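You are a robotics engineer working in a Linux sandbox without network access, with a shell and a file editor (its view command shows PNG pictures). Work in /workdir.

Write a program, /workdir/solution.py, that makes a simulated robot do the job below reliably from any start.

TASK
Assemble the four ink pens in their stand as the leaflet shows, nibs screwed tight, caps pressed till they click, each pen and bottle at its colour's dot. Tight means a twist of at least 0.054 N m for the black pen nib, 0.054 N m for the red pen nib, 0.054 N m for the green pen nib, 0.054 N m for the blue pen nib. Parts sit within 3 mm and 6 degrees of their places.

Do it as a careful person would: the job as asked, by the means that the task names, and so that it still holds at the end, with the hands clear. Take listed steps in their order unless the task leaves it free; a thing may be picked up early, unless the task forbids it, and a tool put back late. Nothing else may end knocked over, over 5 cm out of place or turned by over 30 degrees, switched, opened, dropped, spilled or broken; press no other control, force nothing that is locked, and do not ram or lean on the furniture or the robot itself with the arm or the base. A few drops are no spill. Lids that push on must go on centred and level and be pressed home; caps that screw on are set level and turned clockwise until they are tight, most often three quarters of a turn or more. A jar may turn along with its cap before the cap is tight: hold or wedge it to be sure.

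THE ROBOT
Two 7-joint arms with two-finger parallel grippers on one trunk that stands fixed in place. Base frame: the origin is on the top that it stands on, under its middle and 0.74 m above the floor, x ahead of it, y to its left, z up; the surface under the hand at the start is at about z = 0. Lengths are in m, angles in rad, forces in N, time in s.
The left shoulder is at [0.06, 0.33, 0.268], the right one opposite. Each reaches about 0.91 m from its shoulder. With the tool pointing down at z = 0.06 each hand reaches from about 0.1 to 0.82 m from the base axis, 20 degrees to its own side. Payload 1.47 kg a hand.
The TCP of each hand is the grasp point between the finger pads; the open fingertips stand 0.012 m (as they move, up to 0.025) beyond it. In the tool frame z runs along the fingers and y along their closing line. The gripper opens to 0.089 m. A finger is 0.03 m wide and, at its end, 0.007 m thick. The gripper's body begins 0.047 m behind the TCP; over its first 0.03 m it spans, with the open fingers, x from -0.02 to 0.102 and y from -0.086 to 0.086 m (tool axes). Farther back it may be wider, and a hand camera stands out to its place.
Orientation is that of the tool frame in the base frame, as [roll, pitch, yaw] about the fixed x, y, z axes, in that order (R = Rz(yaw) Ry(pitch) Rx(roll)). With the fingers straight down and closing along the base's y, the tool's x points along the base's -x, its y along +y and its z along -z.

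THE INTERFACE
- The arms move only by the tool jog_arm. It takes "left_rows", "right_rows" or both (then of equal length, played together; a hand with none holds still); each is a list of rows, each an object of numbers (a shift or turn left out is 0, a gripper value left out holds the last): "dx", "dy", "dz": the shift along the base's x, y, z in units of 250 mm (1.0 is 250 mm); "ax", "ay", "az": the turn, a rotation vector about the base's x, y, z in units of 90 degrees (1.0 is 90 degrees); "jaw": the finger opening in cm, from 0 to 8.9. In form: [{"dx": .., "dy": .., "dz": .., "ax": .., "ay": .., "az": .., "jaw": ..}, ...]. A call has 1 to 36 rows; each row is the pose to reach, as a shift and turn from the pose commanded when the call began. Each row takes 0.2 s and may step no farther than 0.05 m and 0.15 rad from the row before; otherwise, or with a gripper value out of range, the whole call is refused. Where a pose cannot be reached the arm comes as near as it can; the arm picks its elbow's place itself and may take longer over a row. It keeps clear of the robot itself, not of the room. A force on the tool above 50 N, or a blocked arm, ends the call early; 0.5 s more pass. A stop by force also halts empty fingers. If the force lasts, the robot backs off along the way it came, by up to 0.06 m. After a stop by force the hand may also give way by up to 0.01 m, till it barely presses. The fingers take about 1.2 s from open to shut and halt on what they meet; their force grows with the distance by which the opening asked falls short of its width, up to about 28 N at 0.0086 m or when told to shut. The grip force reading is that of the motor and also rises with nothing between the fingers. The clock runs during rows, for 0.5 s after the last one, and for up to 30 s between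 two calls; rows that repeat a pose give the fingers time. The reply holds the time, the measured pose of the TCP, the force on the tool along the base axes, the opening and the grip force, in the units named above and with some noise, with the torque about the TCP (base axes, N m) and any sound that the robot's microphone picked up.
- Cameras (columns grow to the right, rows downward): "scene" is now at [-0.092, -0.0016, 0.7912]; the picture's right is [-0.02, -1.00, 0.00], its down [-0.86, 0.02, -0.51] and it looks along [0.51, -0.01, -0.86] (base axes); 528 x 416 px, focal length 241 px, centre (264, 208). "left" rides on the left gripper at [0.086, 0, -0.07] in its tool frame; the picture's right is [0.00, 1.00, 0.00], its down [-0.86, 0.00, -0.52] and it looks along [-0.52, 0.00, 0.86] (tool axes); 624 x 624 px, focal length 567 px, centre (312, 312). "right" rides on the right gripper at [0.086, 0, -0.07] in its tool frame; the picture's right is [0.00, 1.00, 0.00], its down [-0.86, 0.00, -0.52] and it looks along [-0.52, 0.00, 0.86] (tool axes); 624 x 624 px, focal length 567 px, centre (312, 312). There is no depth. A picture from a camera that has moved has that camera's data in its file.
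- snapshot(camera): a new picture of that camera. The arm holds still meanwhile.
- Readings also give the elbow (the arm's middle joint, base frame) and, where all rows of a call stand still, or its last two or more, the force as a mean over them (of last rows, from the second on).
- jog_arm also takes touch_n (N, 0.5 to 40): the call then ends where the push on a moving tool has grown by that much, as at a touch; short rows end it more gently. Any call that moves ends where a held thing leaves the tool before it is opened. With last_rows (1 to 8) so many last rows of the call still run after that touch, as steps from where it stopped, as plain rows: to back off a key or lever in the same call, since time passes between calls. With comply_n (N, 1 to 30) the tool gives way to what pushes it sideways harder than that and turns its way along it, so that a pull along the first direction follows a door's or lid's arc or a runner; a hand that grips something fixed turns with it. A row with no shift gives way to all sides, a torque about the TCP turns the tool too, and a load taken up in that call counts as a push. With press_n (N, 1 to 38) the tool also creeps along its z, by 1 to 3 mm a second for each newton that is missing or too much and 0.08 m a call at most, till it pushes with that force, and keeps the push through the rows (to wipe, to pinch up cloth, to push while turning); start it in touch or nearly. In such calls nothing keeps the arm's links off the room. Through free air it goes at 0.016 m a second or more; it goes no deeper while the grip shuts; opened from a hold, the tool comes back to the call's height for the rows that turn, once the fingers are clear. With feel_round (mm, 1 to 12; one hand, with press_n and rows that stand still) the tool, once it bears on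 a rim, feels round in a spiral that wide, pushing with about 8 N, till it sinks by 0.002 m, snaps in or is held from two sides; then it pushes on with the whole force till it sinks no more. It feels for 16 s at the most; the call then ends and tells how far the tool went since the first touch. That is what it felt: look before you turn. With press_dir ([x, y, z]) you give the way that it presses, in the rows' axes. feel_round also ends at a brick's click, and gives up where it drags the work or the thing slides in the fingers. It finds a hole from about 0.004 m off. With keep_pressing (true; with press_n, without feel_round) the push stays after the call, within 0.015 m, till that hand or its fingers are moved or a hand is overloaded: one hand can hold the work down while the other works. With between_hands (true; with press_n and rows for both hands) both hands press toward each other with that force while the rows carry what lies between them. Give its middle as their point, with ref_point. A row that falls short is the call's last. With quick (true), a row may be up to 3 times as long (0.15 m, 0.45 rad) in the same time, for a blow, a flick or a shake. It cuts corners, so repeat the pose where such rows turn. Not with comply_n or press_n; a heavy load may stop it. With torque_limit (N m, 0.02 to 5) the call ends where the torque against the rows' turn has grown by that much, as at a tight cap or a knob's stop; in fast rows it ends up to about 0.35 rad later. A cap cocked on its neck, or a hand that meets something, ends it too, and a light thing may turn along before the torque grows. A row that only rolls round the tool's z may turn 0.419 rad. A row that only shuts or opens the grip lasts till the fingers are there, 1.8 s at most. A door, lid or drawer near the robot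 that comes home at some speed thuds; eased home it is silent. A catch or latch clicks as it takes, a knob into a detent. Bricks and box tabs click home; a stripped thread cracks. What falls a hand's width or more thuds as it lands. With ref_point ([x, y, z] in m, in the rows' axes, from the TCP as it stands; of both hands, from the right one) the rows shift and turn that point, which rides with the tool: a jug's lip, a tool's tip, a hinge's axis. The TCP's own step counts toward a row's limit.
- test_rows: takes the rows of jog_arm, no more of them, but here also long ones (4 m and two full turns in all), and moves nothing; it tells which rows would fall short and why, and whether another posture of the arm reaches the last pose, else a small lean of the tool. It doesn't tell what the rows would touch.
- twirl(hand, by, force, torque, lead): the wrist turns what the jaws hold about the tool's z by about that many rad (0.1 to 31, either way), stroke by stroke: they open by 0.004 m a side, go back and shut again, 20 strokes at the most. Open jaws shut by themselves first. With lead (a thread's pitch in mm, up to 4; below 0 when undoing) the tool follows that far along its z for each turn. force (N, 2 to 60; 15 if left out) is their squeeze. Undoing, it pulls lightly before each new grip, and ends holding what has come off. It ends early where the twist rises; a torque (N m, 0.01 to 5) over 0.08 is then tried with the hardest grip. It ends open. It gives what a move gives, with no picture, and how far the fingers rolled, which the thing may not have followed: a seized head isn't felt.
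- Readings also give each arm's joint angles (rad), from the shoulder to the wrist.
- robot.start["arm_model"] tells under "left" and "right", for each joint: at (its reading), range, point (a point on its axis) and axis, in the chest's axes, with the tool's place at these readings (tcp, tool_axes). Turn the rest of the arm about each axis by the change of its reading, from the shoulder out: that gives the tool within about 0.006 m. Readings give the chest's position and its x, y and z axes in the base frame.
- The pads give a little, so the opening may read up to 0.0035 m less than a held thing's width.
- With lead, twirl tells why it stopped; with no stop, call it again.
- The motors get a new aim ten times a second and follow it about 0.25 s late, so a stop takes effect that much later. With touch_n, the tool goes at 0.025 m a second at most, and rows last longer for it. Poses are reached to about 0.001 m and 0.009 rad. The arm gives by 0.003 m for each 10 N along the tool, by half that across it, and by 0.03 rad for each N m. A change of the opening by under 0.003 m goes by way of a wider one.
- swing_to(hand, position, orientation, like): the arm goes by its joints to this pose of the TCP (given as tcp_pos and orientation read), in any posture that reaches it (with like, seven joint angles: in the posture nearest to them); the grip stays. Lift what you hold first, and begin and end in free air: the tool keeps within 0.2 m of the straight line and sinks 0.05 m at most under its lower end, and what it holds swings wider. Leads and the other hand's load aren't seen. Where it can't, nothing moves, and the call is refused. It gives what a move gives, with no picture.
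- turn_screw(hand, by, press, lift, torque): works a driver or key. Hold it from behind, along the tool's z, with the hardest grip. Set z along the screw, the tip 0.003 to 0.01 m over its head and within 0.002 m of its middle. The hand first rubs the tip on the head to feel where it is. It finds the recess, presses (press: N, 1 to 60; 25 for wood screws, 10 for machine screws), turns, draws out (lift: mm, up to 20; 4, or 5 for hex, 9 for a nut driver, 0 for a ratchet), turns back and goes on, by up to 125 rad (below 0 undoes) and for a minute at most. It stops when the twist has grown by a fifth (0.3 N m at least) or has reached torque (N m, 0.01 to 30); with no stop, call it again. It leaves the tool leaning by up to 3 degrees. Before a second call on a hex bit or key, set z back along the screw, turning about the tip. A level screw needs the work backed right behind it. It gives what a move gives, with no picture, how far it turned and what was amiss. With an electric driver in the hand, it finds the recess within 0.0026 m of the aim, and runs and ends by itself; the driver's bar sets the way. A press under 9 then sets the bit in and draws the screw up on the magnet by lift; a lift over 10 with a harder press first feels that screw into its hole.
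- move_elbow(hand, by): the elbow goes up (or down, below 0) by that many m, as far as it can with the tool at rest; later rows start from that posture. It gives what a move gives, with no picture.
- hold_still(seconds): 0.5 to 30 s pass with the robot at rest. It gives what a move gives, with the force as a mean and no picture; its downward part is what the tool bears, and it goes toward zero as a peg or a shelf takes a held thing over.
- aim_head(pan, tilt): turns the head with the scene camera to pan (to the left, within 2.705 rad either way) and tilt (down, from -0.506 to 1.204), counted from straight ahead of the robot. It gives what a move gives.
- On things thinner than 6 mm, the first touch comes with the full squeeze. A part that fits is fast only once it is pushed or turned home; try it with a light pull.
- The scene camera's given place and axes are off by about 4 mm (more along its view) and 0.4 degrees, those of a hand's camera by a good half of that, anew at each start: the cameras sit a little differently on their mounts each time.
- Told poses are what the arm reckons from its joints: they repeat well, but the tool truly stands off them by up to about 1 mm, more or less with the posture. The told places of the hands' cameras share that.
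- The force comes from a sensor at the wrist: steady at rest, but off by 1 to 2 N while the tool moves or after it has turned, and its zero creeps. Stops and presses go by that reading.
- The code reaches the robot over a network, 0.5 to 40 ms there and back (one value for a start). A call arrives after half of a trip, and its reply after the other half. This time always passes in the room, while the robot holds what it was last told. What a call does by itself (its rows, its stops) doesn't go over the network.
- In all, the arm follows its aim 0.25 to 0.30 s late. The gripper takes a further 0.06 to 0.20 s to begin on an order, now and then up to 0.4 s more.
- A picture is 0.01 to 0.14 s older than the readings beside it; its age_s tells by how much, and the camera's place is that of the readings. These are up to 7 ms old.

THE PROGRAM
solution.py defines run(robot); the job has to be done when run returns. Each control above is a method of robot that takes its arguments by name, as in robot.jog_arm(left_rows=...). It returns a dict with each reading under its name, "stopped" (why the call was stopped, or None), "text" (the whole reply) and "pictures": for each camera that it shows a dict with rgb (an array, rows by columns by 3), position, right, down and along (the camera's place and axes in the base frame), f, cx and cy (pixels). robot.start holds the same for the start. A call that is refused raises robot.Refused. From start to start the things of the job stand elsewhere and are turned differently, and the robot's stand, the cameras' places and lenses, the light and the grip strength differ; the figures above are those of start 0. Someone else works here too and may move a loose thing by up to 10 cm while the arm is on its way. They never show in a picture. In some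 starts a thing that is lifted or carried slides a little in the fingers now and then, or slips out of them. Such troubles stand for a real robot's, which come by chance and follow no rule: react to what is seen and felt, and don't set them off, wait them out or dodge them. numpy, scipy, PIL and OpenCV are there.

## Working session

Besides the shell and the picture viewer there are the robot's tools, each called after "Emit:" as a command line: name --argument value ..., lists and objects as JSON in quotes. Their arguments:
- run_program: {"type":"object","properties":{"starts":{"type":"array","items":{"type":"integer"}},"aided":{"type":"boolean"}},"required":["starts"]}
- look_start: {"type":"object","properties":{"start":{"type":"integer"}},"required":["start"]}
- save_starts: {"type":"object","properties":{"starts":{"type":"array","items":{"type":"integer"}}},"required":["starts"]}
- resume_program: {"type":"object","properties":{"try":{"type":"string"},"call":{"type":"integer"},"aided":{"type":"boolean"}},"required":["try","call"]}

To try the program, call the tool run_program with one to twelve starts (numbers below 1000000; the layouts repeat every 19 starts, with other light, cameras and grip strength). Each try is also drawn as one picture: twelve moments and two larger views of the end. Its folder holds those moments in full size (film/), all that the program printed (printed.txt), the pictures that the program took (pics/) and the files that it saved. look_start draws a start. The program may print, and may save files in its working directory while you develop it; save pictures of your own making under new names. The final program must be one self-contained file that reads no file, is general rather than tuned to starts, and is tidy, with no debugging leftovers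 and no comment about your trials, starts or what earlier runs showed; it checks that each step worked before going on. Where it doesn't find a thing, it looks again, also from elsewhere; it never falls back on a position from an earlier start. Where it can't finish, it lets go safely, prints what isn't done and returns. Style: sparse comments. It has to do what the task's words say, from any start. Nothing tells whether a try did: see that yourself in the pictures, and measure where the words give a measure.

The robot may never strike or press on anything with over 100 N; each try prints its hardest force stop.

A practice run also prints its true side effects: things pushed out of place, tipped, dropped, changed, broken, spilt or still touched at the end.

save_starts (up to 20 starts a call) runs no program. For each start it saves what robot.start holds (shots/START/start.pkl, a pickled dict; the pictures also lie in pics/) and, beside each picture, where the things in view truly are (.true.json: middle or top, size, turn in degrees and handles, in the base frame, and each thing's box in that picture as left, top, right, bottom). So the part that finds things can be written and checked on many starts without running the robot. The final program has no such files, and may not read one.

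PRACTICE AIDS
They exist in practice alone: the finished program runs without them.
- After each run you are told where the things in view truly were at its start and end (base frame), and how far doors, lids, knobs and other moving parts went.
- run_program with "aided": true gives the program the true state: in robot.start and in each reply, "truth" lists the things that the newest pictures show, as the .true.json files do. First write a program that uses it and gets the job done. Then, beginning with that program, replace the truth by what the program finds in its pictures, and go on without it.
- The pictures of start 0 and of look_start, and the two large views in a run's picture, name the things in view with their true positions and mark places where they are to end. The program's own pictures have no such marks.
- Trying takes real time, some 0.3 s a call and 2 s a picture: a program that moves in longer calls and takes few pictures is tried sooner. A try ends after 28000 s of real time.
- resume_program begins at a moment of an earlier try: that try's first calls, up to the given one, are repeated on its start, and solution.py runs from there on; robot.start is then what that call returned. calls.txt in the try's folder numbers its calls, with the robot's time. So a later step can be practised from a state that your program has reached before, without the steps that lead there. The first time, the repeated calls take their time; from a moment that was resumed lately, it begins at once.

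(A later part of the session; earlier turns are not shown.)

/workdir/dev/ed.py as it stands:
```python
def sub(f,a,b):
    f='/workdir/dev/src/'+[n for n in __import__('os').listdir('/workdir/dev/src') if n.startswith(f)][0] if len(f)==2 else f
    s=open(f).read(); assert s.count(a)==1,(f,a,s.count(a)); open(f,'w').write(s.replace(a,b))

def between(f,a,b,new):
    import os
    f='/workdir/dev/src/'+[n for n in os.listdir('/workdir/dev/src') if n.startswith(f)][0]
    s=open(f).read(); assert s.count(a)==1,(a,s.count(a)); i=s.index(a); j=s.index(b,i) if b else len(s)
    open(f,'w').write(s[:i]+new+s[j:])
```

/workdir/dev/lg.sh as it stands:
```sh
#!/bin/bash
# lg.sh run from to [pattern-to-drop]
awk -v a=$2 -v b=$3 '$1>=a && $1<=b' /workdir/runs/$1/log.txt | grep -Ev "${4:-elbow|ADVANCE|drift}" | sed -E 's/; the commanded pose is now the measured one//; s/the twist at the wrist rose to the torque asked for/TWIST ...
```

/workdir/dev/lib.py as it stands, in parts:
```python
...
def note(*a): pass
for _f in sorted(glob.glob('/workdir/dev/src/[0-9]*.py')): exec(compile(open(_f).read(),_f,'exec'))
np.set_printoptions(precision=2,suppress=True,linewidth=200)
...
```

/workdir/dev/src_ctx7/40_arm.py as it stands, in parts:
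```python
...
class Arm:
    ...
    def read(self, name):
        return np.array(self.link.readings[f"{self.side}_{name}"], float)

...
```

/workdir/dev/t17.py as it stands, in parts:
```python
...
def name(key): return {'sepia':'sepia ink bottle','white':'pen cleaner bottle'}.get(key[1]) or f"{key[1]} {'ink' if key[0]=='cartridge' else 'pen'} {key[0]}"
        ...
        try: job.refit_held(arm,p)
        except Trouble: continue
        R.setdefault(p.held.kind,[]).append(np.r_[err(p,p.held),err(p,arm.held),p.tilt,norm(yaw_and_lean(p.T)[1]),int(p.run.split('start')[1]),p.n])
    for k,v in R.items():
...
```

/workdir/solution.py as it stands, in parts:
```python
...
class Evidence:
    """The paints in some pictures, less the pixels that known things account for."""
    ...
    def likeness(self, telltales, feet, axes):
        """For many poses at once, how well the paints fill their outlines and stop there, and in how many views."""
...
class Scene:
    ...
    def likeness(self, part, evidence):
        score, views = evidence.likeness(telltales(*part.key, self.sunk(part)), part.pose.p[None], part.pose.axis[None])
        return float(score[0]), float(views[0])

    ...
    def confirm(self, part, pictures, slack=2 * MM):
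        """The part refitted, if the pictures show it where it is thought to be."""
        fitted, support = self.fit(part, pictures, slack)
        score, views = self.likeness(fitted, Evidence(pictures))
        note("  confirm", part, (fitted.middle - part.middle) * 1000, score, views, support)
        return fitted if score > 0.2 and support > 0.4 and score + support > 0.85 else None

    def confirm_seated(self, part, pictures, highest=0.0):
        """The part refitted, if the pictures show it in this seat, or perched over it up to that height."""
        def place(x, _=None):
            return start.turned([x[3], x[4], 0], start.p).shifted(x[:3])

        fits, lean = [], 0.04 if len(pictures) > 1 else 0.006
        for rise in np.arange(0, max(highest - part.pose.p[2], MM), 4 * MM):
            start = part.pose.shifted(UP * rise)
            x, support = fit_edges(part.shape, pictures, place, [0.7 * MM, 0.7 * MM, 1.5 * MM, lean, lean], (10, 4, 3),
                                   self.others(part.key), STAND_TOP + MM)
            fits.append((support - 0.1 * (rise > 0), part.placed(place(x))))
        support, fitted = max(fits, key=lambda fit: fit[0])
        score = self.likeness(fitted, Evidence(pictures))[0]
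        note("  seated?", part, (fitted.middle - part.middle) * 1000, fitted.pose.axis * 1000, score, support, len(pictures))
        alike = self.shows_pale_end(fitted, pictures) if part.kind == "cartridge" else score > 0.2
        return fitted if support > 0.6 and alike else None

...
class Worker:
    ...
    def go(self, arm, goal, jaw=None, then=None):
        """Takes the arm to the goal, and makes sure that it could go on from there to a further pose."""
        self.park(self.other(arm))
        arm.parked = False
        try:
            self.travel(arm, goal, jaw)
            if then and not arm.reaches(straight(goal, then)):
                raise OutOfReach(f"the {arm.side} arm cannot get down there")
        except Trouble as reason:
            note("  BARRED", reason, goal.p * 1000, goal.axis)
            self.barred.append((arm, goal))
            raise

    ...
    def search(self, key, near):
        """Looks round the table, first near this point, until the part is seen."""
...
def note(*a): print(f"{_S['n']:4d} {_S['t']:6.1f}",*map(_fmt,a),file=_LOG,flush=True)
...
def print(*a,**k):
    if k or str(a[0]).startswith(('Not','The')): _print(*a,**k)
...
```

View /workdir/pics/a.png

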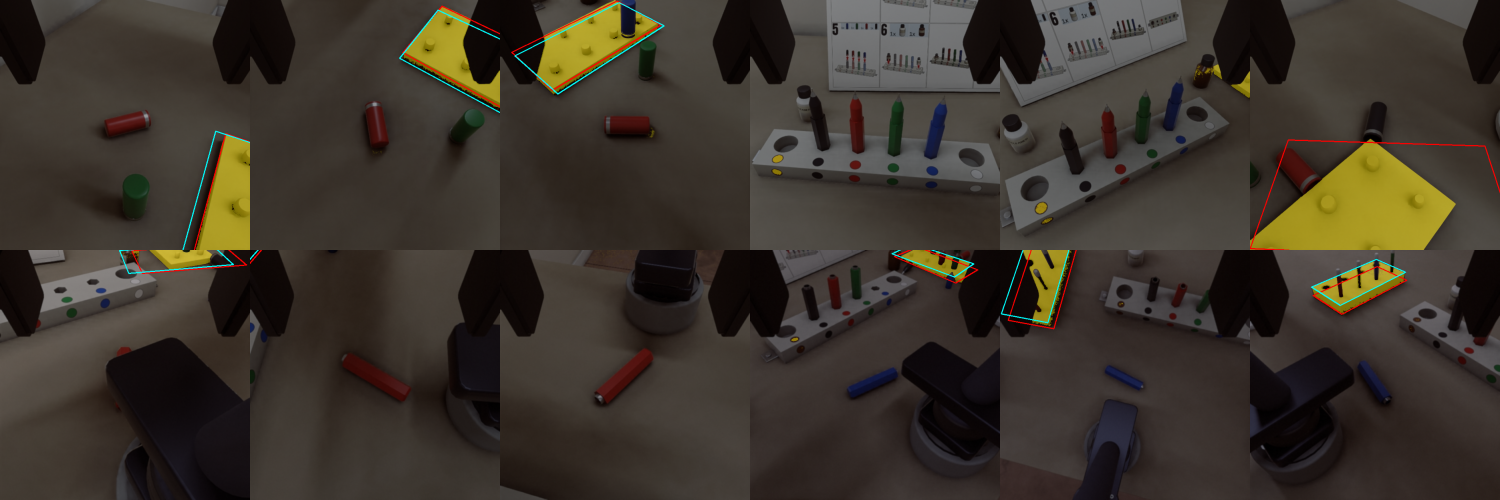

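```bash
cd /workdir/dev; W=190 ./lg.sh 026_start20 330 372 'seated|spotted|ADVANCE'; echo; W=190 ./lg.sh 026_start23 374 384 'seated|spotted|ADVANCE'; echo;  W=190 ./lg.sh 026_start31 110 120 'seated|spotted|ADVANCE'; echo; W=190 ./lg.sh 026_start29 210 234 'seated|spotted|ADVANCE'; echo;  W=190 ./lg.sh 026_start29 345 426 'seated|spotted|ADVANCE'
```

```text
 331 722.0 shut 19.50 [ 6.68 -0.32 43.48] [-0.1 0.1 0.2]
 335 729.4 ! jog_arm ['heard: thud'] None
 336 730.2 ! swing_to [] stopped (right hand): the held thing left the tool
 336 730.2 BARRED the right arm was stopped: stopped (right hand): the held thing left the tool [306.76 2.38 187.76] [ 0. -0.25 -0.97]
 336 730.2 TROUBLE (cap black) the right arm was stopped: stopped (right hand): the held thing left the tool
 351 748.4 FETCH black-cap@[ 345.6 -269.1 9.3] t90 true [-0.55 0.13 0.68] 90 123.00 -146.88
 351 748.4 plans side_pinches (0.78 right -2.56 0.00) (1.24 right 0.57 0.00) 0.03
 355 754.3 confirm black-cap@[ 345.6 -269.1 9.3] t90 [-0.55 0.05 -0.07] 0.76 1.00 0.96
 358 761.0 shut 19.10 [-2.98 0.03 16.84] [-0.2 0.2 -0.1]
 359 762.3 plans seating_grasps (0.43 right 2.14 0.52) 0.03
 359 762.3 plans seating_grasps (0.34 right 2.93 0.34) (1.08 right 2.93 0.52) 0.03
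 359 762.3 plans seating_grasps (1.03 right 2.93 0.34) 0.03
 359 762.3 plans seating_grasps (1.41 right -2.56 0.17) 0.03
 359 762.3 plans seating_grasps (0.29 right -2.56 0.52) 0.03
 359 762.3 plans seating_grasps (0.89 right -0.99 0.34) (1.01 right 2.14 0.52) 0.03
 359 762.3 plans seating_grasps (0.84 right 2.93 0.17) 0.03
 359 762.3 plans seating_grasps (2.29 right 2.14 0.17) 0.03
 367 781.0 set down black-cap@[160.1 -50.3 10.9] t90
 369 783.5 TROUBLE (cap black) it does not go in as it was held

 376 782.5 shut 19.60 [ 6.81 -0.04 43.66] [-0.2 0.2 0. ]
 379 787.6 ! jog_arm ['heard: thud'] None
 380 788.6 ! swing_to [] stopped (right hand): the held thing left the tool
 380 788.6 BARRED the right arm was stopped: stopped (right hand): the held thing left the tool [205.99 -49.72 187.97] [-0. -0.25 -0.97]
 380 788.6 TROUBLE (cap red) the right arm was stopped: stopped (right hand): the held thing left the tool

 110 144.9 confirm blue-barrel@[337.8 340.9 47.6] t0 [-0.71 -0.31 0.1 ] 0.86 0.92 0.93
 113 149.3 shut 16.80 [-0.23 0.13 80.11] [-0.5 -0.3 -0.3]
 117 157.9 ! jog_arm ['heard: thud'] stopped in row 11 (left hand): the held thing left the tool
 117 157.9 BARRED the left arm was stopped: stopped in row 11 (left hand): the held thing left the tool [ 305.83 -108.03 124.11] [-0. -0. -1.]
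 117 157.9 TROUBLE (barrel blue) the left arm was stopped: stopped in row 11 (left hand): the held thing left the tool

 217 307.0 FETCH black-nib@[ 349.6 -308.4 7. ] t108 true [-0.61 0.41 -0.03] 108 150.00 95.15
 217 307.0 plans side_pinches (1.99 right -1.48 0.00) (1.99 right 1.66 0.00) 0.02
 221 315.8 confirm black-nib@[ 349.6 -308.4 7. ] t108 [-0.07 -0.31 -0.07] 0.85 1.00 0.94
 224 322.4 shut 15.20 [ 3.66 -0.45 20.87] [-0.2 0.3 0.3]
 225 323.9 plans seating_grasps (0.19 right 1.65 0.52) 0.02
 225 323.9 plans seating_grasps (0.34 right 2.44 0.52) 0.02
 225 323.9 plans seating_grasps (0.85 right 0.08 0.34) 0.02
 225 323.9 plans seating_grasps (0.68 right 0.08 0.52) 0.02
 225 323.9 plans seating_grasps (0.51 left 2.44 0.52) 0.02
 225 323.9 plans seating_grasps (1.33 left -0.69 0.17) (1.78 left 2.44 0.17) 0.02
 225 323.9 plans seating_grasps (1.12 right 2.44 0.34) 0.02
 225 323.9 plans seating_grasps (0.62 right 2.44 0.52) 0.02
 230 335.0 set down black-nib@[ 429.8 -169.8 11.5] t90
 232 337.6 TROUBLE (nib black) it does not go in as it was held

 346 703.4 lowered 89.65 89.40 [-0.4 0. -0.1]
 355 782.9 ! twirl [] TWIST
 355 782.9 twirl 24 19.02 TWIST
 369 799.5 FETCH black-cap@[ 196. -475.3 9.6] t90 true [-0.97 1.35 0.39] 90 -52.00 -141.45
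 369 799.5 plans seating_grasps (0.74 right 0.67 0.69) (1.35 right -2.46 0.52) 0.03
 373 803.8 confirm black-cap@[ 196. -475.3 9.6] t90 [-0.62 -0.3 -0.02] 0.74 0.43 0.83
 376 810.3 shut 19.60 [-12.7 0.01 37.21] [0. 0.2 0. ]
 387 826.2 true in hand [-0.48 0.38 0.29] tilt 0
 387 826.2 in hand [-0.27 -0.33 -0.19] -0.00 0.89 0.89 6
 387 826.2 drift [-0.58 0.74 0.04] 0.94
 389 831.6 lowered 87.99 87.50 [ 0.2 -0.1 -0.1]
 398 842.9 ! jog_arm ['heard: snap'] None
 398 842.9 press 12 True [308.21 -0.65 158.66]
 409 854.9 FETCH red-cap@[ 289.7 -480.8 9.3] t90 true [-1.68 0.76 0.72] 90 3.00 -86.88
 409 854.9 plans side_pinches (0.56 right 1.62 0.00) 0.03
 413 859.1 confirm red-cap@[ 289.7 -480.8 9.3] t90 [-0.29 0.26 0.05] 0.86 1.00 0.99
 416 866.0 shut 18.90 [-23.2 0.34 16.56] [-0.3 0. 0.3]
 417 868.1 plans seating_grasps (1.60 right 0.05 0.34) 0.03
 417 868.1 plans seating_grasps (0.92 right -0.73 0.52) 0.03
 417 868.1 plans seating_grasps (0.48 right 2.40 0.52) 0.03
 417 868.1 plans seating_grasps (1.84 right -2.30 0.34) (2.02 right -2.30 0.17) 0.03
 417 868.1 plans seating_grasps (0.48 right 2.40 0.52) (1.05 right -0.73 0.52) 0.03
 417 868.1 plans seating_grasps (1.03 right 0.05 0.34) 0.03
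 417 868.1 plans seating_grasps (0.48 right 2.40 0.52) (0.85 right -0.73 0.52) 0.03
 417 868.1 plans seating_grasps (0.48 right 2.40 0.52) (0.90 right -0.73 0.52) 0.03
 422 881.3 set down red-cap@[ 250.2 -560.4 10.6] t90
 424 883.8 TROUBLE (cap red) it does not go in as it was held
```

```bash
cd /workdir/dev; cat build.sh; python3 -c "import pyflakes" 2>&1; cat > final.py <<'E'
# builds the stripped solution and lists unused names and long lines
import glob,re,ast,collections
src='\n'.join(open(f).read().rstrip('\n')+'\n\n' for f in sorted(glob.glob('/workdir/dev/src/[0-9]*.py')))
src='\n'.join(l for l in src.split('\n') if not re.search(r'\bnote\(',l)).rstrip('\n')+'\n'
src=re.sub(r'\n{4,}','\n\n\n',src)
tree=ast.parse(src)
words=collections.Counter(re.findall(r'[A-Za-z_]\w*',re.sub(r'""".*?"""','',src,flags=re.S)))
for n in ast.walk(tree):
    if isinstance(n,(ast.FunctionDef,ast.ClassDef)) and words[n.name]<2 and not n.name.startswith('__') and n.name!='run': print('unused def',n.name)
    if isinstance(n,ast.alias) and words[(n.asname or n.name)]<2: print('unused import',n.name)
    if isinstance(n,ast.Attribute) and isinstance(n.ctx,ast.Store) and not any(isinstance(m,ast.Attribute) and m.attr==n.attr and isinstance(m.ctx,ast.Load) for m in ast.walk(tree)): print('unused attr',n.attr)
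    if isinstance(n,(ast.FunctionDef,ast.Module)):
        names=[m for m in ast.walk(n) if isinstance(m,ast.Name)]; used={m.id for m in names if isinstance(m.ctx,ast.Load)}
        stored={m.id for m in names if isinstance(m.ctx,ast.Store)}|({a.arg for a in n.args.args} if isinstance(n,ast.FunctionDef) else set())
        for v in stored-used-{'_','self'}: print('unused name',getattr(n,'name','module'),v)
print('long lines',[(i+1,len(l)) for i,l in enumerate(src.split('\n')) if len(l)>120])
open('/workdir/solution.py','w').write(src); print(src.count('\n'),'lines')
E
python3 final.py; cat src/40_arm.py
```

```text
#!/bin/bash
# build.sh [extra files...] : concatenates src and extras into solution.py
cd /workdir; cat dev/src/[0-9]*.py "$@" > solution.py; python3 -m py_compile solution.py && rm -rf __pycache__
Traceback (most recent call last):
  File "<string>", line 1, in <module>
    import pyflakes
ModuleNotFoundError: No module named 'pyflakes'
unused name module caught
unused name module home
unused name module mouth
unused name module ledge
unused name confirm views
long lines [(558, 121), (609, 123), (646, 126), (670, 121), (698, 124), (1008, 125), (1160, 122), (1168, 133), (1240, 125), (1282, 121), (1443, 122), (1666, 122), (1984, 124), (1987, 121), (1996, 121)]
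2080 lines
# ---------------------------------------------------------------- arms

class Trouble(Exception):
    """A step went wrong; the job looks again and retries."""


class Stuck(Trouble):
    """Nothing can be done for a part just now; the others of its kind come first."""


class OutOfReach(Trouble):
    """The arm cannot get to a pose; another one may do."""


class Link:
    """The robot's controls together with its newest readings."""

    def __init__(self, robot):
        self.robot = robot
        self.readings = dict(robot.start)
        self.subject = None
        self.clicked = set()

    def call(self, control, **arguments):
        try:
            reply = getattr(self.robot, control)(**arguments)
        except self.robot.Refused as refusal:
            raise OutOfReach(f"{control} was refused: {refusal}") from refusal
        self.readings.update(reply)
        if re.search(r"^heard.*(snap|click)", reply.get("text", ""), re.MULTILINE):
            self.clicked.add(self.subject)
        return reply


class Chain:
    """An arm's kinematics."""

    def __init__(self, model, chest):
        self.at = np.array(model["at"])
        self.limits = np.array(model["range"])
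        self.limits[[3, 5], 0] = 0.45, 0.1  # a straight elbow or wrist is singular
        self.points = chest(model["point"])
        self.axes = unit(np.array(model["axis"]) @ chest.R.T)
        axes = Rotation.from_matrix(np.transpose(model["tool_axes"])).as_matrix()
        self.tool = chest @ Pose(np.array(model["tcp"]), axes)
        self.shoulder = self.points[0]

    def forward(self, joints):
        R, p = np.eye(3), np.zeros(3)
        points, axes = [], []
        for point, axis, angle in zip(self.points, self.axes, joints - self.at):
            points.append(R @ point + p)
            axes.append(R @ axis)
            R = R @ turn(axis * angle)
            p = points[-1] - R @ point
        return Pose(p, R) @ self.tool, np.array(points), np.array(axes)

    def solve(self, goal, joints):
        """Joint angles near the given ones, leaning to a raised elbow; None if the goal is out of reach."""
        for round_ in range(12):
            tool, points, axes = self.forward(joints)
            error = np.r_[goal.p - tool.p, 0.3 * cv2.Rodrigues(goal.R @ tool.R.T)[0][:, 0]]
            if round_ and norm(error) < 1.5 * MM:
                return joints
            slopes = np.vstack([np.cross(axes, tool.p - points).T, 0.3 * axes.T])
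            drift = np.zeros(7)
            drift[2] = -np.clip(0.5 * joints[2], -0.2, 0.2) if round_ == 0 else 0
            step = drift + slopes.T @ np.linalg.solve(slopes @ slopes.T + 2e-4 * np.eye(6), error - slopes @ drift)
            joints = joints + step / max(1, norm(step) / 0.5)
        return None

    def posture(self, goal):
        """The natural joint angles for a pose, elbow up; None if it has none within the limits."""
        yaw, lean = yaw_and_lean(goal)
        wrist = goal.p - 0.25 * goal.axis
        azimuth = bearing(wrist - self.shoulder)
        senses = np.sign(self.axes[:, 2])
        joints = np.array([senses[0] * azimuth, -0.3, 0, 2.5, 0, 0.85, senses[6] * wrap(yaw - azimuth - PI)])
        for share in np.linspace(0, 1, int(norm(lean) / 0.4) + 1)[::-1]:
            solved = self.solve(goal.turned(-share * lean, wrist), joints)
            joints = joints if solved is None else solved
        joints[6] = wrap(joints[6])
        return joints if solved is not None and self.room(joints).min() > 0.04 else None

    def room(self, joints):
        """Each joint's distance from its nearer limit."""
        return np.minimum(joints - self.limits[:, 0], self.limits[:, 1] - joints)


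def tool_pose(position, yaw, lean=(0, 0, 0)):
    """The tool pointing down with its camera facing along yaw, then leant by a level rotation vector."""
    return Pose(np.asarray(position, float), turn(lean) @ yawed(yaw) @ DOWN)


def yaw_and_lean(pose):
    lean = swing(-UP, pose.axis)
    return bearing(-(turn(-lean) @ pose.R)[:, 0]), lean


def view_pose(target, yaw, slant, distance):
    """The tool's pose at which its camera faces the target, at this slant from the vertical."""
    tool = tool_pose(np.zeros(3), yaw, np.cross(heading(yaw), UP) * (slant - CAMERA_LEAN))
    sight = heading(yaw) * np.sin(slant) - UP * np.cos(slant)
    return tool.shifted(target - sight * distance - tool(CAMERA_AT))


def straight(start, goal, step=0.04, angle=0.13):
    """Poses along a straight move. The last step is short, as the arm lands truest after a short one."""
    shift, rotation = goal.p - start.p, turn_vector(goal.R @ start.R.T)
    count = max(1, int(np.ceil(max(norm(shift) / step, norm(rotation) / angle) - 1e-6)))
    shares = list(np.arange(1, count + 1) / count)
    last = 1 / max(norm(shift) / (3 * MM), norm(rotation) / 0.03, 1e-6)
    if last < 0.55 / count:
        shares.insert(-1, 1 - last)
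    return [Pose(start.p + s * shift, turn(s * rotation) @ start.R) for s in shares]


def in_steps(way):
    """The poses of a way after its first one, with more between them where a row would be too long."""
    poses = []
    for a, b in zip(way, way[1:]):
        poses += straight(a, b) if norm(b.p - a.p) > 0.04 or norm(turn_vector(b.R @ a.R.T)) > 0.14 else [b]
    return poses


class Arm:
    """One arm. Its poses are in the frame that both arms share after calibration."""

    def __init__(self, link, side):
        self.link, self.side = link, side
        self.sense = 1 if side == "left" else -1
        chest = Pose(np.array(link.readings["chest position"]), np.array(link.readings["chest axes"]).T)
        self.chain = Chain(link.readings["arm_model"][side], chest)
        self.mount = Pose(np.zeros(3), np.eye(3))
        self.offset = np.zeros(3)
        self.white = np.ones(3)
        self.calibrated = False
        self.commanded, self.arrivals = self.told, 1
        self.held = None
        self.parked = False

    def read(self, name):
        return np.array(self.link.readings[f"{self.side}_{name}"], float)

    @property
    def told(self):
        return Pose(self.read("tcp_pos"), Rotation.from_euler("xyz", self.read("orientation")).as_matrix())

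    @property
    def pose(self):
        return self.told.shifted(self.offset)

    @property
    def aim(self):
        return self.commanded.shifted(self.offset)

    @property
    def joints(self):
        return self.read("joint angles")

    @property
    def opening(self):
        return float(self.read("opening"))

    @property
    def holds(self):
        return self.opening > self.held.squeeze + 4 * MM

    def rows(self, poses, jaw=None):
        rows = []
        for pose in poses:
            values = np.r_[(pose.p - self.aim.p) / 0.25, turn_vector(pose.R @ self.aim.R.T) / (PI / 2)]
            rows.append(dict(zip(("dx", "dy", "dz", "ax", "ay", "az"), values.tolist())))
            if jaw is not None:
                rows[-1]["jaw"] = round(min(float(jaw), WIDE_OPEN) * 100, 3)
        return {f"{self.side}_rows": rows}

    def follow(self, poses, jaw=None, **options):
        """Plays the poses as rows and keeps track of the pose that is then commanded."""
        for first in range(0, len(poses), 36):
            batch = poses[first:first + 36]
            way = [self.aim] + batch
            reply = self.link.call("jog_arm", **self.rows(batch, jaw), **options)
            if "press_n" in options or "comply_n" in options:
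                self.forget_aim()
            elif reply["stopped"]:
                self.commanded = self.nearest_on(way).shifted(-self.offset)
            else:
                self.commanded = batch[-1].shifted(-self.offset)
            self.refine_aim(moved=norm(way[0].p - way[-1].p) > 2 * MM and not options)
            if reply["stopped"]:
                break
        return reply

    def nearest_on(self, way):
        fine = [pose for a, b in zip(way, way[1:]) for pose in straight(a, b, 0.4 * MM, 0.004)]
        here = self.pose
        return min(fine, key=lambda pose: norm(pose.p - here.p) + 0.05 * norm(pose.R - here.R))

    def forget_aim(self):
        self.commanded, self.arrivals = self.told, 1

    def refine_aim(self, moved):
        shift, rotation = self.told.p - self.commanded.p, turn_vector(self.told.R @ self.commanded.R.T)
        if norm(self.read("ft_force")) > 3.5:
            return
        if norm(shift) > 3 * MM or norm(rotation) > 0.03:
            self.forget_aim()
        elif moved:
            self.arrivals += 1
            gain = max(1 / self.arrivals, 0.1)
            self.commanded = Pose(self.commanded.p + gain * shift, turn(gain * rotation) @ self.commanded.R)

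    def move(self, goal, step=0.04, **options):
        return self.follow(straight(self.aim, goal, step), **options)

    def swing(self, goal, joints):
        told = goal.shifted(-self.offset)
        reply = self.link.call("swing_to", hand=self.side, position=told.p.tolist(), like=joints.tolist(),
                               orientation=Rotation.from_matrix(told.R).as_euler("xyz").tolist())
        self.commanded, self.arrivals = told, 6
        self.refine_aim(moved=False)
        return reply

    def reaches(self, poses):
        return "fall short" not in self.link.call("test_rows", **self.rows(poses))["text"]

    def set_jaw(self, opening):
        return self.follow([self.aim], jaw=opening)

    def look(self):
        return Picture(self.link.call("snapshot", camera=self.side)["pictures"][self.side], self)
```

```bash
cd /workdir/dev; cat > e.py <<'E'
from ed import *
sub('55','''        score, views = self.likeness(fitted, Evidence(pictures))
        note("  confirm", part, (fitted.middle - part.middle) * 1000, score, views, support)''','''        score = self.likeness(fitted, Evidence(pictures))[0]
        note("  confirm", part, (fitted.middle - part.middle) * 1000, score, support)''')
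sub('60','''        except Trouble as reason:
            note("  BARRED", reason, goal.p * 1000, goal.axis)''','''        except Trouble:
            note("  BARRED", __import__("sys").exc_info()[1], goal.p * 1000, goal.axis)''')
E
python3 e.py; python3 final.py; cd ..; awk 'length>120{print FNR": "$0}' solution.py; sed -n 119,470p solution.py
```

```text
unused name module ledge
unused name module home
unused name module caught
unused name module mouth
long lines [(558, 121), (609, 123), (646, 126), (670, 121), (698, 124), (1008, 125), (1160, 122), (1168, 133), (1240, 125), (1282, 121), (1443, 122), (1666, 122), (1984, 124), (1987, 121), (1996, 121)]
2080 lines
558:     x, support = fit_edges(HOLDER, pictures, lambda x, _: nudged(start, x), [slack, slack, 0.5 * MM, 5 * slack], reaches)
609:     outside = np.array([(-0.012, y, 0) for y in ys] + [(0.139 * s, y, 0.265 * s) for s in shares for y in (-0.222, 0.222)])
646:     beyond = points(height, (radius / reach + margin) * np.sin(angles), (radius * cos ** 2 / reach + margin) * np.cos(angles))
670:                 if (picture.pose.p - a) @ outward > -0.02 and ((seam - picture.pose.p) @ picture.pose.axis).min() > 0.03:
698:             _, _, stats, centres = cv2.connectedComponentsWithStats(cv2.morphologyEx(mask, cv2.MORPH_OPEN, np.ones((5, 5))))
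1008:                            + [circle(r * MM, z * MM, 8) + peg for peg in HOLDER_GRID for r, z in ((6, 5), (6, 10), (2, 10))])
1160:                        [pinch(part.middle, yaw, tilt, aside - np.sign(aside) * abs(skew), depth, length) for yaw in yaws])
1168:         return part.placed(pose.turned(swing(pose.axis, unit(pose.axis * [0, 1, 0])), held.middle).shifted(held.middle * [0, -1, 0]))
1240:                          + [part.pose(SKINS[part.kind]) for key, part in (self.parts | self.lost).items() if key not in but])
1282:         for tilt, floor in itertools.product(np.radians([0] + RESTING_TILTS[kind]), (0, BOARD_TOP, RACK_TOP, STAND_TOP)):
1443:         shared = near.sense * point[1] < self.waiting_line(near) - 0.25 and norm((point - near.chain.shoulder)[:2]) > 0.22
1666:             if lowest(tool, BODY_BOXES) < 4 * MM or lowest(tool, boxes) < MM or clearance(tool, boxes, self.body) < 0.016:
1984:         """Ways, with their costs, to bring the held part on to a free spot of the table with the tool slanted like this."""
1987:         under = part.middle * [1, 1, 0] + UP * (min(lowest(tool, finger_boxes(arm.opening)), skin[:, 2].min()) - TIP_GAP)
1996:                 cost = 3 * (norm(spot - under) + norm(spot - seat)) + 0.1 * abs(yaw) - 0.3 * outward - 5 * min(gap, 0.09)


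# ---------------------------------------------------------------- shapes

class Shape:
    """A part as a stack of convex pieces: (paint, [(height, radius), ...], corners), in mm."""

    def __init__(self, width, *pieces):
        self.width = width * MM
        self.paints = [paint for paint, _, _ in pieces]
        self.corners = [np.vstack([circle(r * MM, z * MM, n) for z, r in rings]) for _, rings, n in pieces]
        self.spans = [(rings[0][0] * MM, rings[-1][0] * MM) for _, rings, _ in pieces]
        self.profile = np.array([ring for _, rings, _ in pieces if len(rings) > 1 for ring in rings]) * MM
        self.length, self.radius = self.profile.max(0)
        self.patches = {paint: np.array(rings) * MM for paint, rings, _ in pieces if rings[-1][0] - rings[0][0] > 4}

    def hulls(self, picture, pose):
        """Each piece's paint and outline (on the part and in the picture), the nearest first."""
        eye = pose.inverse()(picture.pose.p)[2]
        order = np.argsort([max(low - eye, eye - high) for low, high in self.spans])
        found = []
        for i in order:
            pixels = picture.project(pose(self.corners[i]))
            ring = cv2.convexHull(pixels.astype(np.float32), returnPoints=False)[:, 0]
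            found.append((self.paints[i], self.corners[i][ring], pixels[ring]))
        return found

    def edges(self, picture, pose):
        """Points of the part on its visible edges, with their outward normals in the picture."""
        points, normals, nearer = [], [], []
        for _, corners, pixels in self.hulls(picture, pose):
            sides = np.roll(pixels, -1, 0) - pixels
            lengths = np.linalg.norm(sides, axis=1)
            outward = unit(sides)[:, ::-1] * [1, -1]
            ends = np.cumsum(lengths)
            count = int(np.clip(ends[-1] / 4, 6, 90))
            along = (np.arange(count) + 0.5) * ends[-1] / count
            side = np.searchsorted(ends, along)
            share = (1 - (ends[side] - along) / np.maximum(lengths[side], 1e-9))[:, None]
            spots = corners[side] * (1 - share) + np.roll(corners, -1, 0)[side] * share
            at = picture.project(pose(spots))
            shown = np.ones(count, bool)
            for other, out in nearer:
                shown &= ((at[:, None] - other) * out).sum(-1).max(1) > 0.4
            nearer.append((pixels, outward))
            points.append(spots[shown])
            normals.append(outward[side][shown])
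        return np.vstack(points), np.vstack(normals)


class FlatShape:
    """Edges drawn on a plane, given as closed polygons."""

    def __init__(self, polygons, spacing):
        points, tangents = [], []
        for polygon in polygons:
            for a, b in zip(polygon, np.roll(polygon, -1, 0)):
                count = int(np.clip(round(norm(b - a) / spacing), 1, 24))
                for share in np.arange(1, count + 1) / (count + 1):
                    points.append(a + share * (b - a))
                    tangents.append(unit(b - a))
        self.points, self.tangents = np.array(points), np.array(tangents)

    def edges(self, picture, pose):
        step = picture.project(pose(self.points + 1e-4 * self.tangents)) - picture.project(pose(self.points))
        return self.points, unit(step)[:, ::-1] * [1, -1]


def rectangle(x0, x1, y0, y1):
    return np.array([[x0, y0, 0], [x1, y0, 0], [x1, y1, 0], [x0, y1, 0]], float)


SHAPES = {
    "barrel": Shape(17, ("ink", [(0, 8.1), (2, 9.81), (80, 9.81)], 6), ("ink", [(80.01, 9.81)], 6),
                    ("metal", [(80.02, 5.4), (84, 5.4)], 32), ("bore", [(84.01, 4.65)], 32)),
    "cartridge": Shape(8.5, ("ink", [(0, 2.7), (3.7, 4.35), (64, 4.35)], 24),
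                       ("white", [(64, 4.35), (74.2, 4.35), (76, 3.3)], 24), ("white", [(76.01, 3.3)], 24)),
    "nib": Shape(15, ("ink", [(0, 7.45), (21.8, 7.45), (32, 3.5)], 32), ("metal", [(32, 3.5), (37, 1.6)], 16),
                 ("metal", [(37.01, 1.6)], 16), ("tip", [(37.02, 0.5), (41.7, 0.5)], 8)),
    "cap": Shape(19.6, ("ink", [(0, 9.8), (1.5, 9.8)], 32), ("metal", [(1.5, 9.9), (6.5, 9.9)], 32),
                 ("ink", [(6.5, 9.8), (47, 9.8), (48, 9.2)], 32)),
    "bottle": Shape(34, ("ink", [(0, 15), (2, 17), (42, 17), (50, 10)], 40),
                    ("black", [(50, 11.5), (63, 11.5), (64, 10.9)], 32)),
}

STAND_OUTLINE = rectangle(-42, 30, -168, 168) * MM
STAND_HOLES = ([circle(10.39 * MM, 0, 6) + [0, y, 0] for y in PEN_HOLES]
               + [circle(17.85 * MM, 0, 32) + [0, y, 0] for y in WELLS])
STAND_DOTS = [circle(8.0 * MM, 0.45 * MM, 20) + [DOT_ROW, y, 0] for y in PEN_HOLES]
STAND_MARKS = [circle(11 * MM, 0, 12), circle(9 * MM, 0, 12) + [DOT_ROW, 0, 0],
               circle(9 * MM, -42 * MM, 12)[:, ::-1] - UP * STAND_TOP / 2]
STAND = FlatShape([STAND_OUTLINE] + STAND_HOLES + STAND_DOTS, 3.4 * MM)
HOLDER_OUTLINE = rectangle(-HOLDER_HALF[0], HOLDER_HALF[0], -HOLDER_HALF[1], HOLDER_HALF[1])
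HOLDER = FlatShape([HOLDER_OUTLINE], 5 * MM)
LEAFLET_PRINT = np.array([(139 * s, y, 265 * s) for s in np.linspace(0.07, 1, 8) for y in range(-210, 211, 30)]) * MM
OUTLINES = {"stand": STAND_OUTLINE, "rack": HOLDER_OUTLINE, "board": HOLDER_OUTLINE}


@dataclass(frozen=True, eq=False)
class Part:
    """A part whose pose has its origin at the foot and its z along the part."""
    kind: str
    colour: str
    pose: Pose

    @property
    def shape(self):
        return SHAPES[self.kind]

    @property
    def key(self):
        return self.kind, self.colour

    @property
    def upright(self):
        return self.pose.axis[2] > 0.95

    @property
    def endwise(self):
        """For a pose in the tool's frame: whether the fingers hold the part by its two ends."""
        return abs(self.pose.axis[1]) > 0.7

    @property
    def span(self):
        return self.shape.length if self.endwise else self.shape.width

    @property
    def squeeze(self):
        """The opening to ask for; fingers that missed a part's ends must not run on into the table."""
        return self.span - 0.012 if self.endwise else 0.0

    @property
    def middle(self):
        return self.at(self.shape.length / 2)

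    @property
    def top(self):
        return max(float(self.pose(corners)[:, 2].max()) for corners in self.shape.corners)

    def at(self, height):
        return self.pose.p + self.pose.axis * height

    def placed(self, pose):
        return replace(self, pose=pose)


def fingertip(opening):
    """How far the fingertips stand beyond the TCP."""
    return float(np.interp(opening / MM, [0, 12, 25, 40, 60, 75, 89], [23.7, 24.5, 24.5, 23.5, 20.5, 17, 12])) * MM


def finger_boxes(opening):
    """Boxes round both fingers and their links, as (low, high) corners in the tool's frame."""
    half, tip = opening / 2 / MM, fingertip(opening) / MM
    one = [((-15.7, half, tip - 41), (15.7, half + 7, tip)),
           ((-9, half + 7, tip - 41), (9, half + 14, tip - 5)),
           ((-15, half + 2, -48), (15, half + 19, tip - 39)),
           ((-8, half + 19, -48), (8, half + 34, tip - 47)),
           ((-8, half + 34, -80), (8, min(half + 50, 86), tip - 57))]
    other = [((a[0], -b[1], a[2]), (b[0], -a[1], b[2])) for a, b in one]
    return np.array(one + other) * MM


BODY_BOXES = np.array([((-27, -51, -85), (27, 51, -46)), ((-38, -51, -170), (38, 51, -85)),
                       ((68, -16, -99), (104, 16, -63)), ((30, -8, -126), (80, 8, -84)),
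                       ((-57, -19, -120), (-28, 19, -77))]) * MM


def box_corners(box):
    return np.array(list(itertools.product(*np.transpose(box))))


# ---------------------------------------------------------------- pictures

def ramp(value, zero, one):
    return np.clip((value - zero) / (one - zero), 0, 1)


def fill(canvas, pixels, value):
    cv2.fillConvexPoly(canvas, np.round(np.clip(pixels, -9000, 9000) * 16).astype(np.int32), value, shift=4)


def sample(image, pixels, outside=0.0):
    pixels = np.asarray(pixels, np.float32)
    flat = pixels.reshape(-1, pixels.shape[-2], 2)
    values = cv2.remap(image, flat, None, cv2.INTER_LINEAR, borderMode=cv2.BORDER_CONSTANT,
                       borderValue=(outside,) * 3)
    return values.reshape(pixels.shape[:-1] + image.shape[2:])


def paint_maps(image, clear):
    """How much each pixel of a white-balanced image looks like each paint, from 0 to 255."""
    warm = clear & (image[..., 0] > 1.1 * image[..., 2])
    r, g, b = np.moveaxis(np.log(image / np.median(np.append(image[warm, 0], 120)) + 0.05), -1, 0)
    light = np.maximum(np.maximum(r, g), b)
    # Shade is reddish here, so warmth is taken net of brightness.
    magenta, warmth = r + b - 2 * g, r - b + 0.5 * light
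    maps = {"red": ramp(magenta, 0.25, 0.45) * ramp(warmth, 0.55, 0.85),
            "green": ramp(magenta + 0.12 * warmth, -0.12, -0.3),
            "blue": ramp(b - r + 0.4 * magenta, 0.15, 0.35) * ramp(b - g, 0.12, 0.25)}
    plain = 1 - np.maximum.reduce(list(maps.values()))
    maps["black"] = plain * ramp(light + 1.3 * (r - b), -0.12, -0.36)
    maps["sepia"] = plain * ramp(warmth, 0.4, 0.6) * ramp(magenta, 0.0, 0.08) * ramp(light, -0.15, -0.35)
    maps["wood"] = plain * ramp(warmth, 0.38, 0.5) * ramp(magenta, 0.16, 0.08) * ramp(r - b, 0.35, 0.5)
    maps["white"] = plain * ramp(r - b + 0.3 * np.minimum(light, 0), 0.15, 0.08) * ramp(light, -0.45, -0.2)
    maps["dark"] = np.minimum(plain * ramp(light + 0.7 * warmth, -0.25, -0.55) + maps["sepia"], 1)
    maps["glass"] = np.minimum(maps["white"] + maps["sepia"], 1)
    return {name: np.round(255 * value).astype(np.uint8) for name, value in maps.items()}


class Picture:
    """A hand camera's picture with its pose (x right, y down, z along the view)."""

    def __init__(self, data, arm):
        self.side, self.tool, self.opening = arm.side, arm.told, arm.opening
        axes = np.array([data["right"], data["down"], data["along"]], float).T
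        # The camera's place is taken from the tool's reading, so that both share one bias.
        self.told = Pose(self.tool(CAMERA_AT), Rotation.from_matrix(axes).as_matrix())
        self.focal = data["f"]
        self.centre = np.array([data["cx"], data["cy"]]) - 0.5
        self.image = cv2.GaussianBlur(np.asarray(data["rgb"], np.float32), (0, 0), 0.8)
        self.correct(arm)

    def correct(self, arm):
        """Applies the arm's calibration and masks its fingers."""
        self.pose = (self.told @ arm.mount).shifted(arm.offset)
        self.white, self.paints = arm.white, None
        self.clear = np.ones(self.image.shape[:2], np.float32)
        tool = self.tool.shifted(arm.offset)
        for box in finger_boxes(self.opening):
            pixels = self.project(tool(box_corners(box))).astype(np.float32)
            fill(self.clear, cv2.convexHull(pixels)[:, 0], 0)
        margin = 9 if arm.calibrated else 41
        self.clear = cv2.erode(self.clear, np.ones((margin, margin), np.uint8))

    def project(self, points):
        seen = (np.asarray(points) - self.pose.p) @ self.pose.R
        return self.centre + self.focal * seen[..., :2] / np.maximum(seen[..., 2:], 0.01)

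    def on_plane(self, pixels, z):
        flat = (np.asarray(pixels, float) - self.centre) / self.focal
        rays = np.concatenate([flat, np.ones(flat.shape[:-1] + (1,))], -1) @ self.pose.R.T
        return self.pose.p + rays * (z - self.pose.p[2]) / np.minimum(rays[..., 2:], -0.02)

    def shows(self, points):
        return sample(self.clear, self.project(np.atleast_2d(points))) > 0.99

    def scale(self, point):
        """Pixels to the metre at this point."""
        return self.focal / max((point - self.pose.p) @ self.pose.axis, 0.01)

    def paint(self, name):
        if self.paints is None:
            self.paints = paint_maps(self.image / self.white.astype(np.float32), self.clear > 0)
        return self.paints[name]

    def tint(self, name, pixels):
        """How much these pixels look like the paint, from 0 to 1."""
        return sample(self.paint(name), pixels) / np.float32(255)


def edge_profiles(picture, pixels, normals, reach):
    """The edge strength along each normal, in half pixels from -reach to reach."""
    steps = np.arange(-reach - 1, reach + 1.01, 0.5)
    across = pixels[:, None] + steps[:, None] * normals[:, None]
    sideways = normals[:, None, ::-1] * [1, -1]
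    colours = sum(sample(picture.image, across + k * sideways) for k in (-1.2, 0, 1.2)) / 3
    slope = np.linalg.norm(colours[:, 4:] - colours[:, :-4], axis=-1)
    brightness = gaussian_filter1d(colours.mean(-1), 24, axis=1)[:, 2:-2]
    clear = sample(picture.clear, across) > 0.99
    return slope / (brightness + 30) * (clear[:, 4:] & clear[:, :-4])


def nearest_peaks(profiles, reach, expected, spread):
    """For each profile the place (pixels) and the weight of the likeliest edge near the expected one."""
    a, b, c = profiles[:, :-2], profiles[:, 1:-1], profiles[:, 2:]
    places = np.arange(1, profiles.shape[1] - 1) / 2 - reach + 0.25 * (a - c) / np.minimum(a - 2 * b + c, -1e-6)
    weights = ramp(b, 0.03, 0.16) * ((b >= a) & (b > c) & (a > 0) & (c > 0))
    weights *= b / np.maximum(maximum_filter1d(b, 13, axis=1), 1e-6)
    best = (weights * np.exp(-0.5 * np.minimum(((places - expected[:, None]) / spread) ** 2, 50))).argmax(1)
    rows = np.arange(len(best))
    return np.where(weights[rows, best] > 0, places[rows, best], expected), weights[rows, best]


def fit_edges(shape, pictures, place, spread, reaches=(14, 5, 3), hide=(), above=-1.0, noise=1.5):
    """Fits place(x, picture), a pose of the shape, to the pictures' edges.

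    x starts at zero and is expected within `spread`. Returns x and the share of the edges that was found.
    """
    spread = np.asarray(spread, float)
    x = np.zeros(len(spread))
    random = np.random.default_rng(0)
    support = 0.0
    for reach in reaches:
        slopes, profiles = [], []
        for picture in pictures:
            pose = place(x * spread, picture)
            points, normals = shape.edges(picture, pose)
            spots = pose(points)
            shown = picture.shows(spots) & ~hidden(picture.pose.p, spots, hide) & (spots[:, 2] > above)
            if shown.sum() < 6:
                continue
            points, normals = points[shown], normals[shown]
            pixels = picture.project(pose(points))
            moved = [picture.project(place((x + step) * spread, picture)(points)) for step in 1e-3 * np.eye(len(x))]
            slopes.append(((np.array(moved) - pixels) * normals).sum(-1).T / 1e-3)
            profiles.append(edge_profiles(picture, pixels, normals, reach))
        if not slopes:
            return x * spread, 0.0
        slopes, profiles = np.vstack(slopes), np.vstack(profiles)
        step = coarse_step(slopes, profiles, reach, x, random) if reach > 6 else np.zeros(len(x))
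        for width in (2.0, 1.5, 1.0, 0.7, 0.7):
            found, weights = nearest_peaks(profiles, reach, slopes @ step, 1.5 * width)
            trust = weights / (1 + ((found - slopes @ step) / width) ** 2) ** 2 / noise ** 2
            weighted = slopes.T * trust
            step = np.linalg.solve(weighted @ slopes + np.eye(len(x)), weighted @ found - x)
        x = x + step
        support = float(np.mean(ramp(weights, 0, 0.4) * (np.abs(found - slopes @ step) < 1.5)))
    return x * spread, support


def coarse_step(slopes, profiles, reach, x, random):
    """A random search, narrowing by rounds, for the step that puts most edge points on edges."""
    strength = ramp(profiles, 0.03, 0.25) * profiles / np.maximum(maximum_filter1d(profiles, 13, axis=1), 1e-6)
    rows = np.arange(len(slopes))
    sizes, ways = np.linalg.eigh(slopes.T @ slopes / len(slopes))
    steps = np.zeros((1, len(x)))
    for scatter, blur in ((reach / 2, reach / 3), (reach / 4, reach / 5), (reach / 8, 2.0), (0.7, 1.2)):
        smooth = np.pad(gaussian_filter1d(strength, blur, axis=1), ((0, 0), (1, 1)))
        widths = np.minimum(scatter / np.sqrt(len(x) * np.maximum(sizes, 1e-9)), 2.4 * scatter / reach)
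        tries = steps[random.integers(len(steps), size=150 * len(x))]
        steps = np.vstack([steps, tries + random.normal(size=tries.shape) * widths @ ways.T])
        columns = np.clip(np.round(2 * (steps @ slopes.T + reach)) + 1, 0, smooth.shape[1] - 1).astype(int)
        merit = smooth[rows, columns].mean(1) - 0.003 * ((steps + x) ** 2).sum(1)
        steps = steps[np.argsort(-merit)[:12]]
    return steps[0]


def hidden(eye, points, parts):
    """Which points lie behind one of these parts."""
    behind = np.zeros(len(points), bool)
    rays = points - eye
    ranges = np.linalg.norm(rays, axis=1)
    for part in parts:
        heights = np.linspace(0.08, 0.92, 9) * part.shape.length
        radii = np.interp(heights, *part.shape.profile.T) + 1.5 * MM
        centres = part.pose.p + np.outer(heights, part.pose.axis) - eye
        along = unit(rays) @ centres.T
        aside = (centres ** 2).sum(1) - along ** 2
        behind |= ((aside < radii ** 2) & (along < ranges[:, None])).any(1)
    return behind
```

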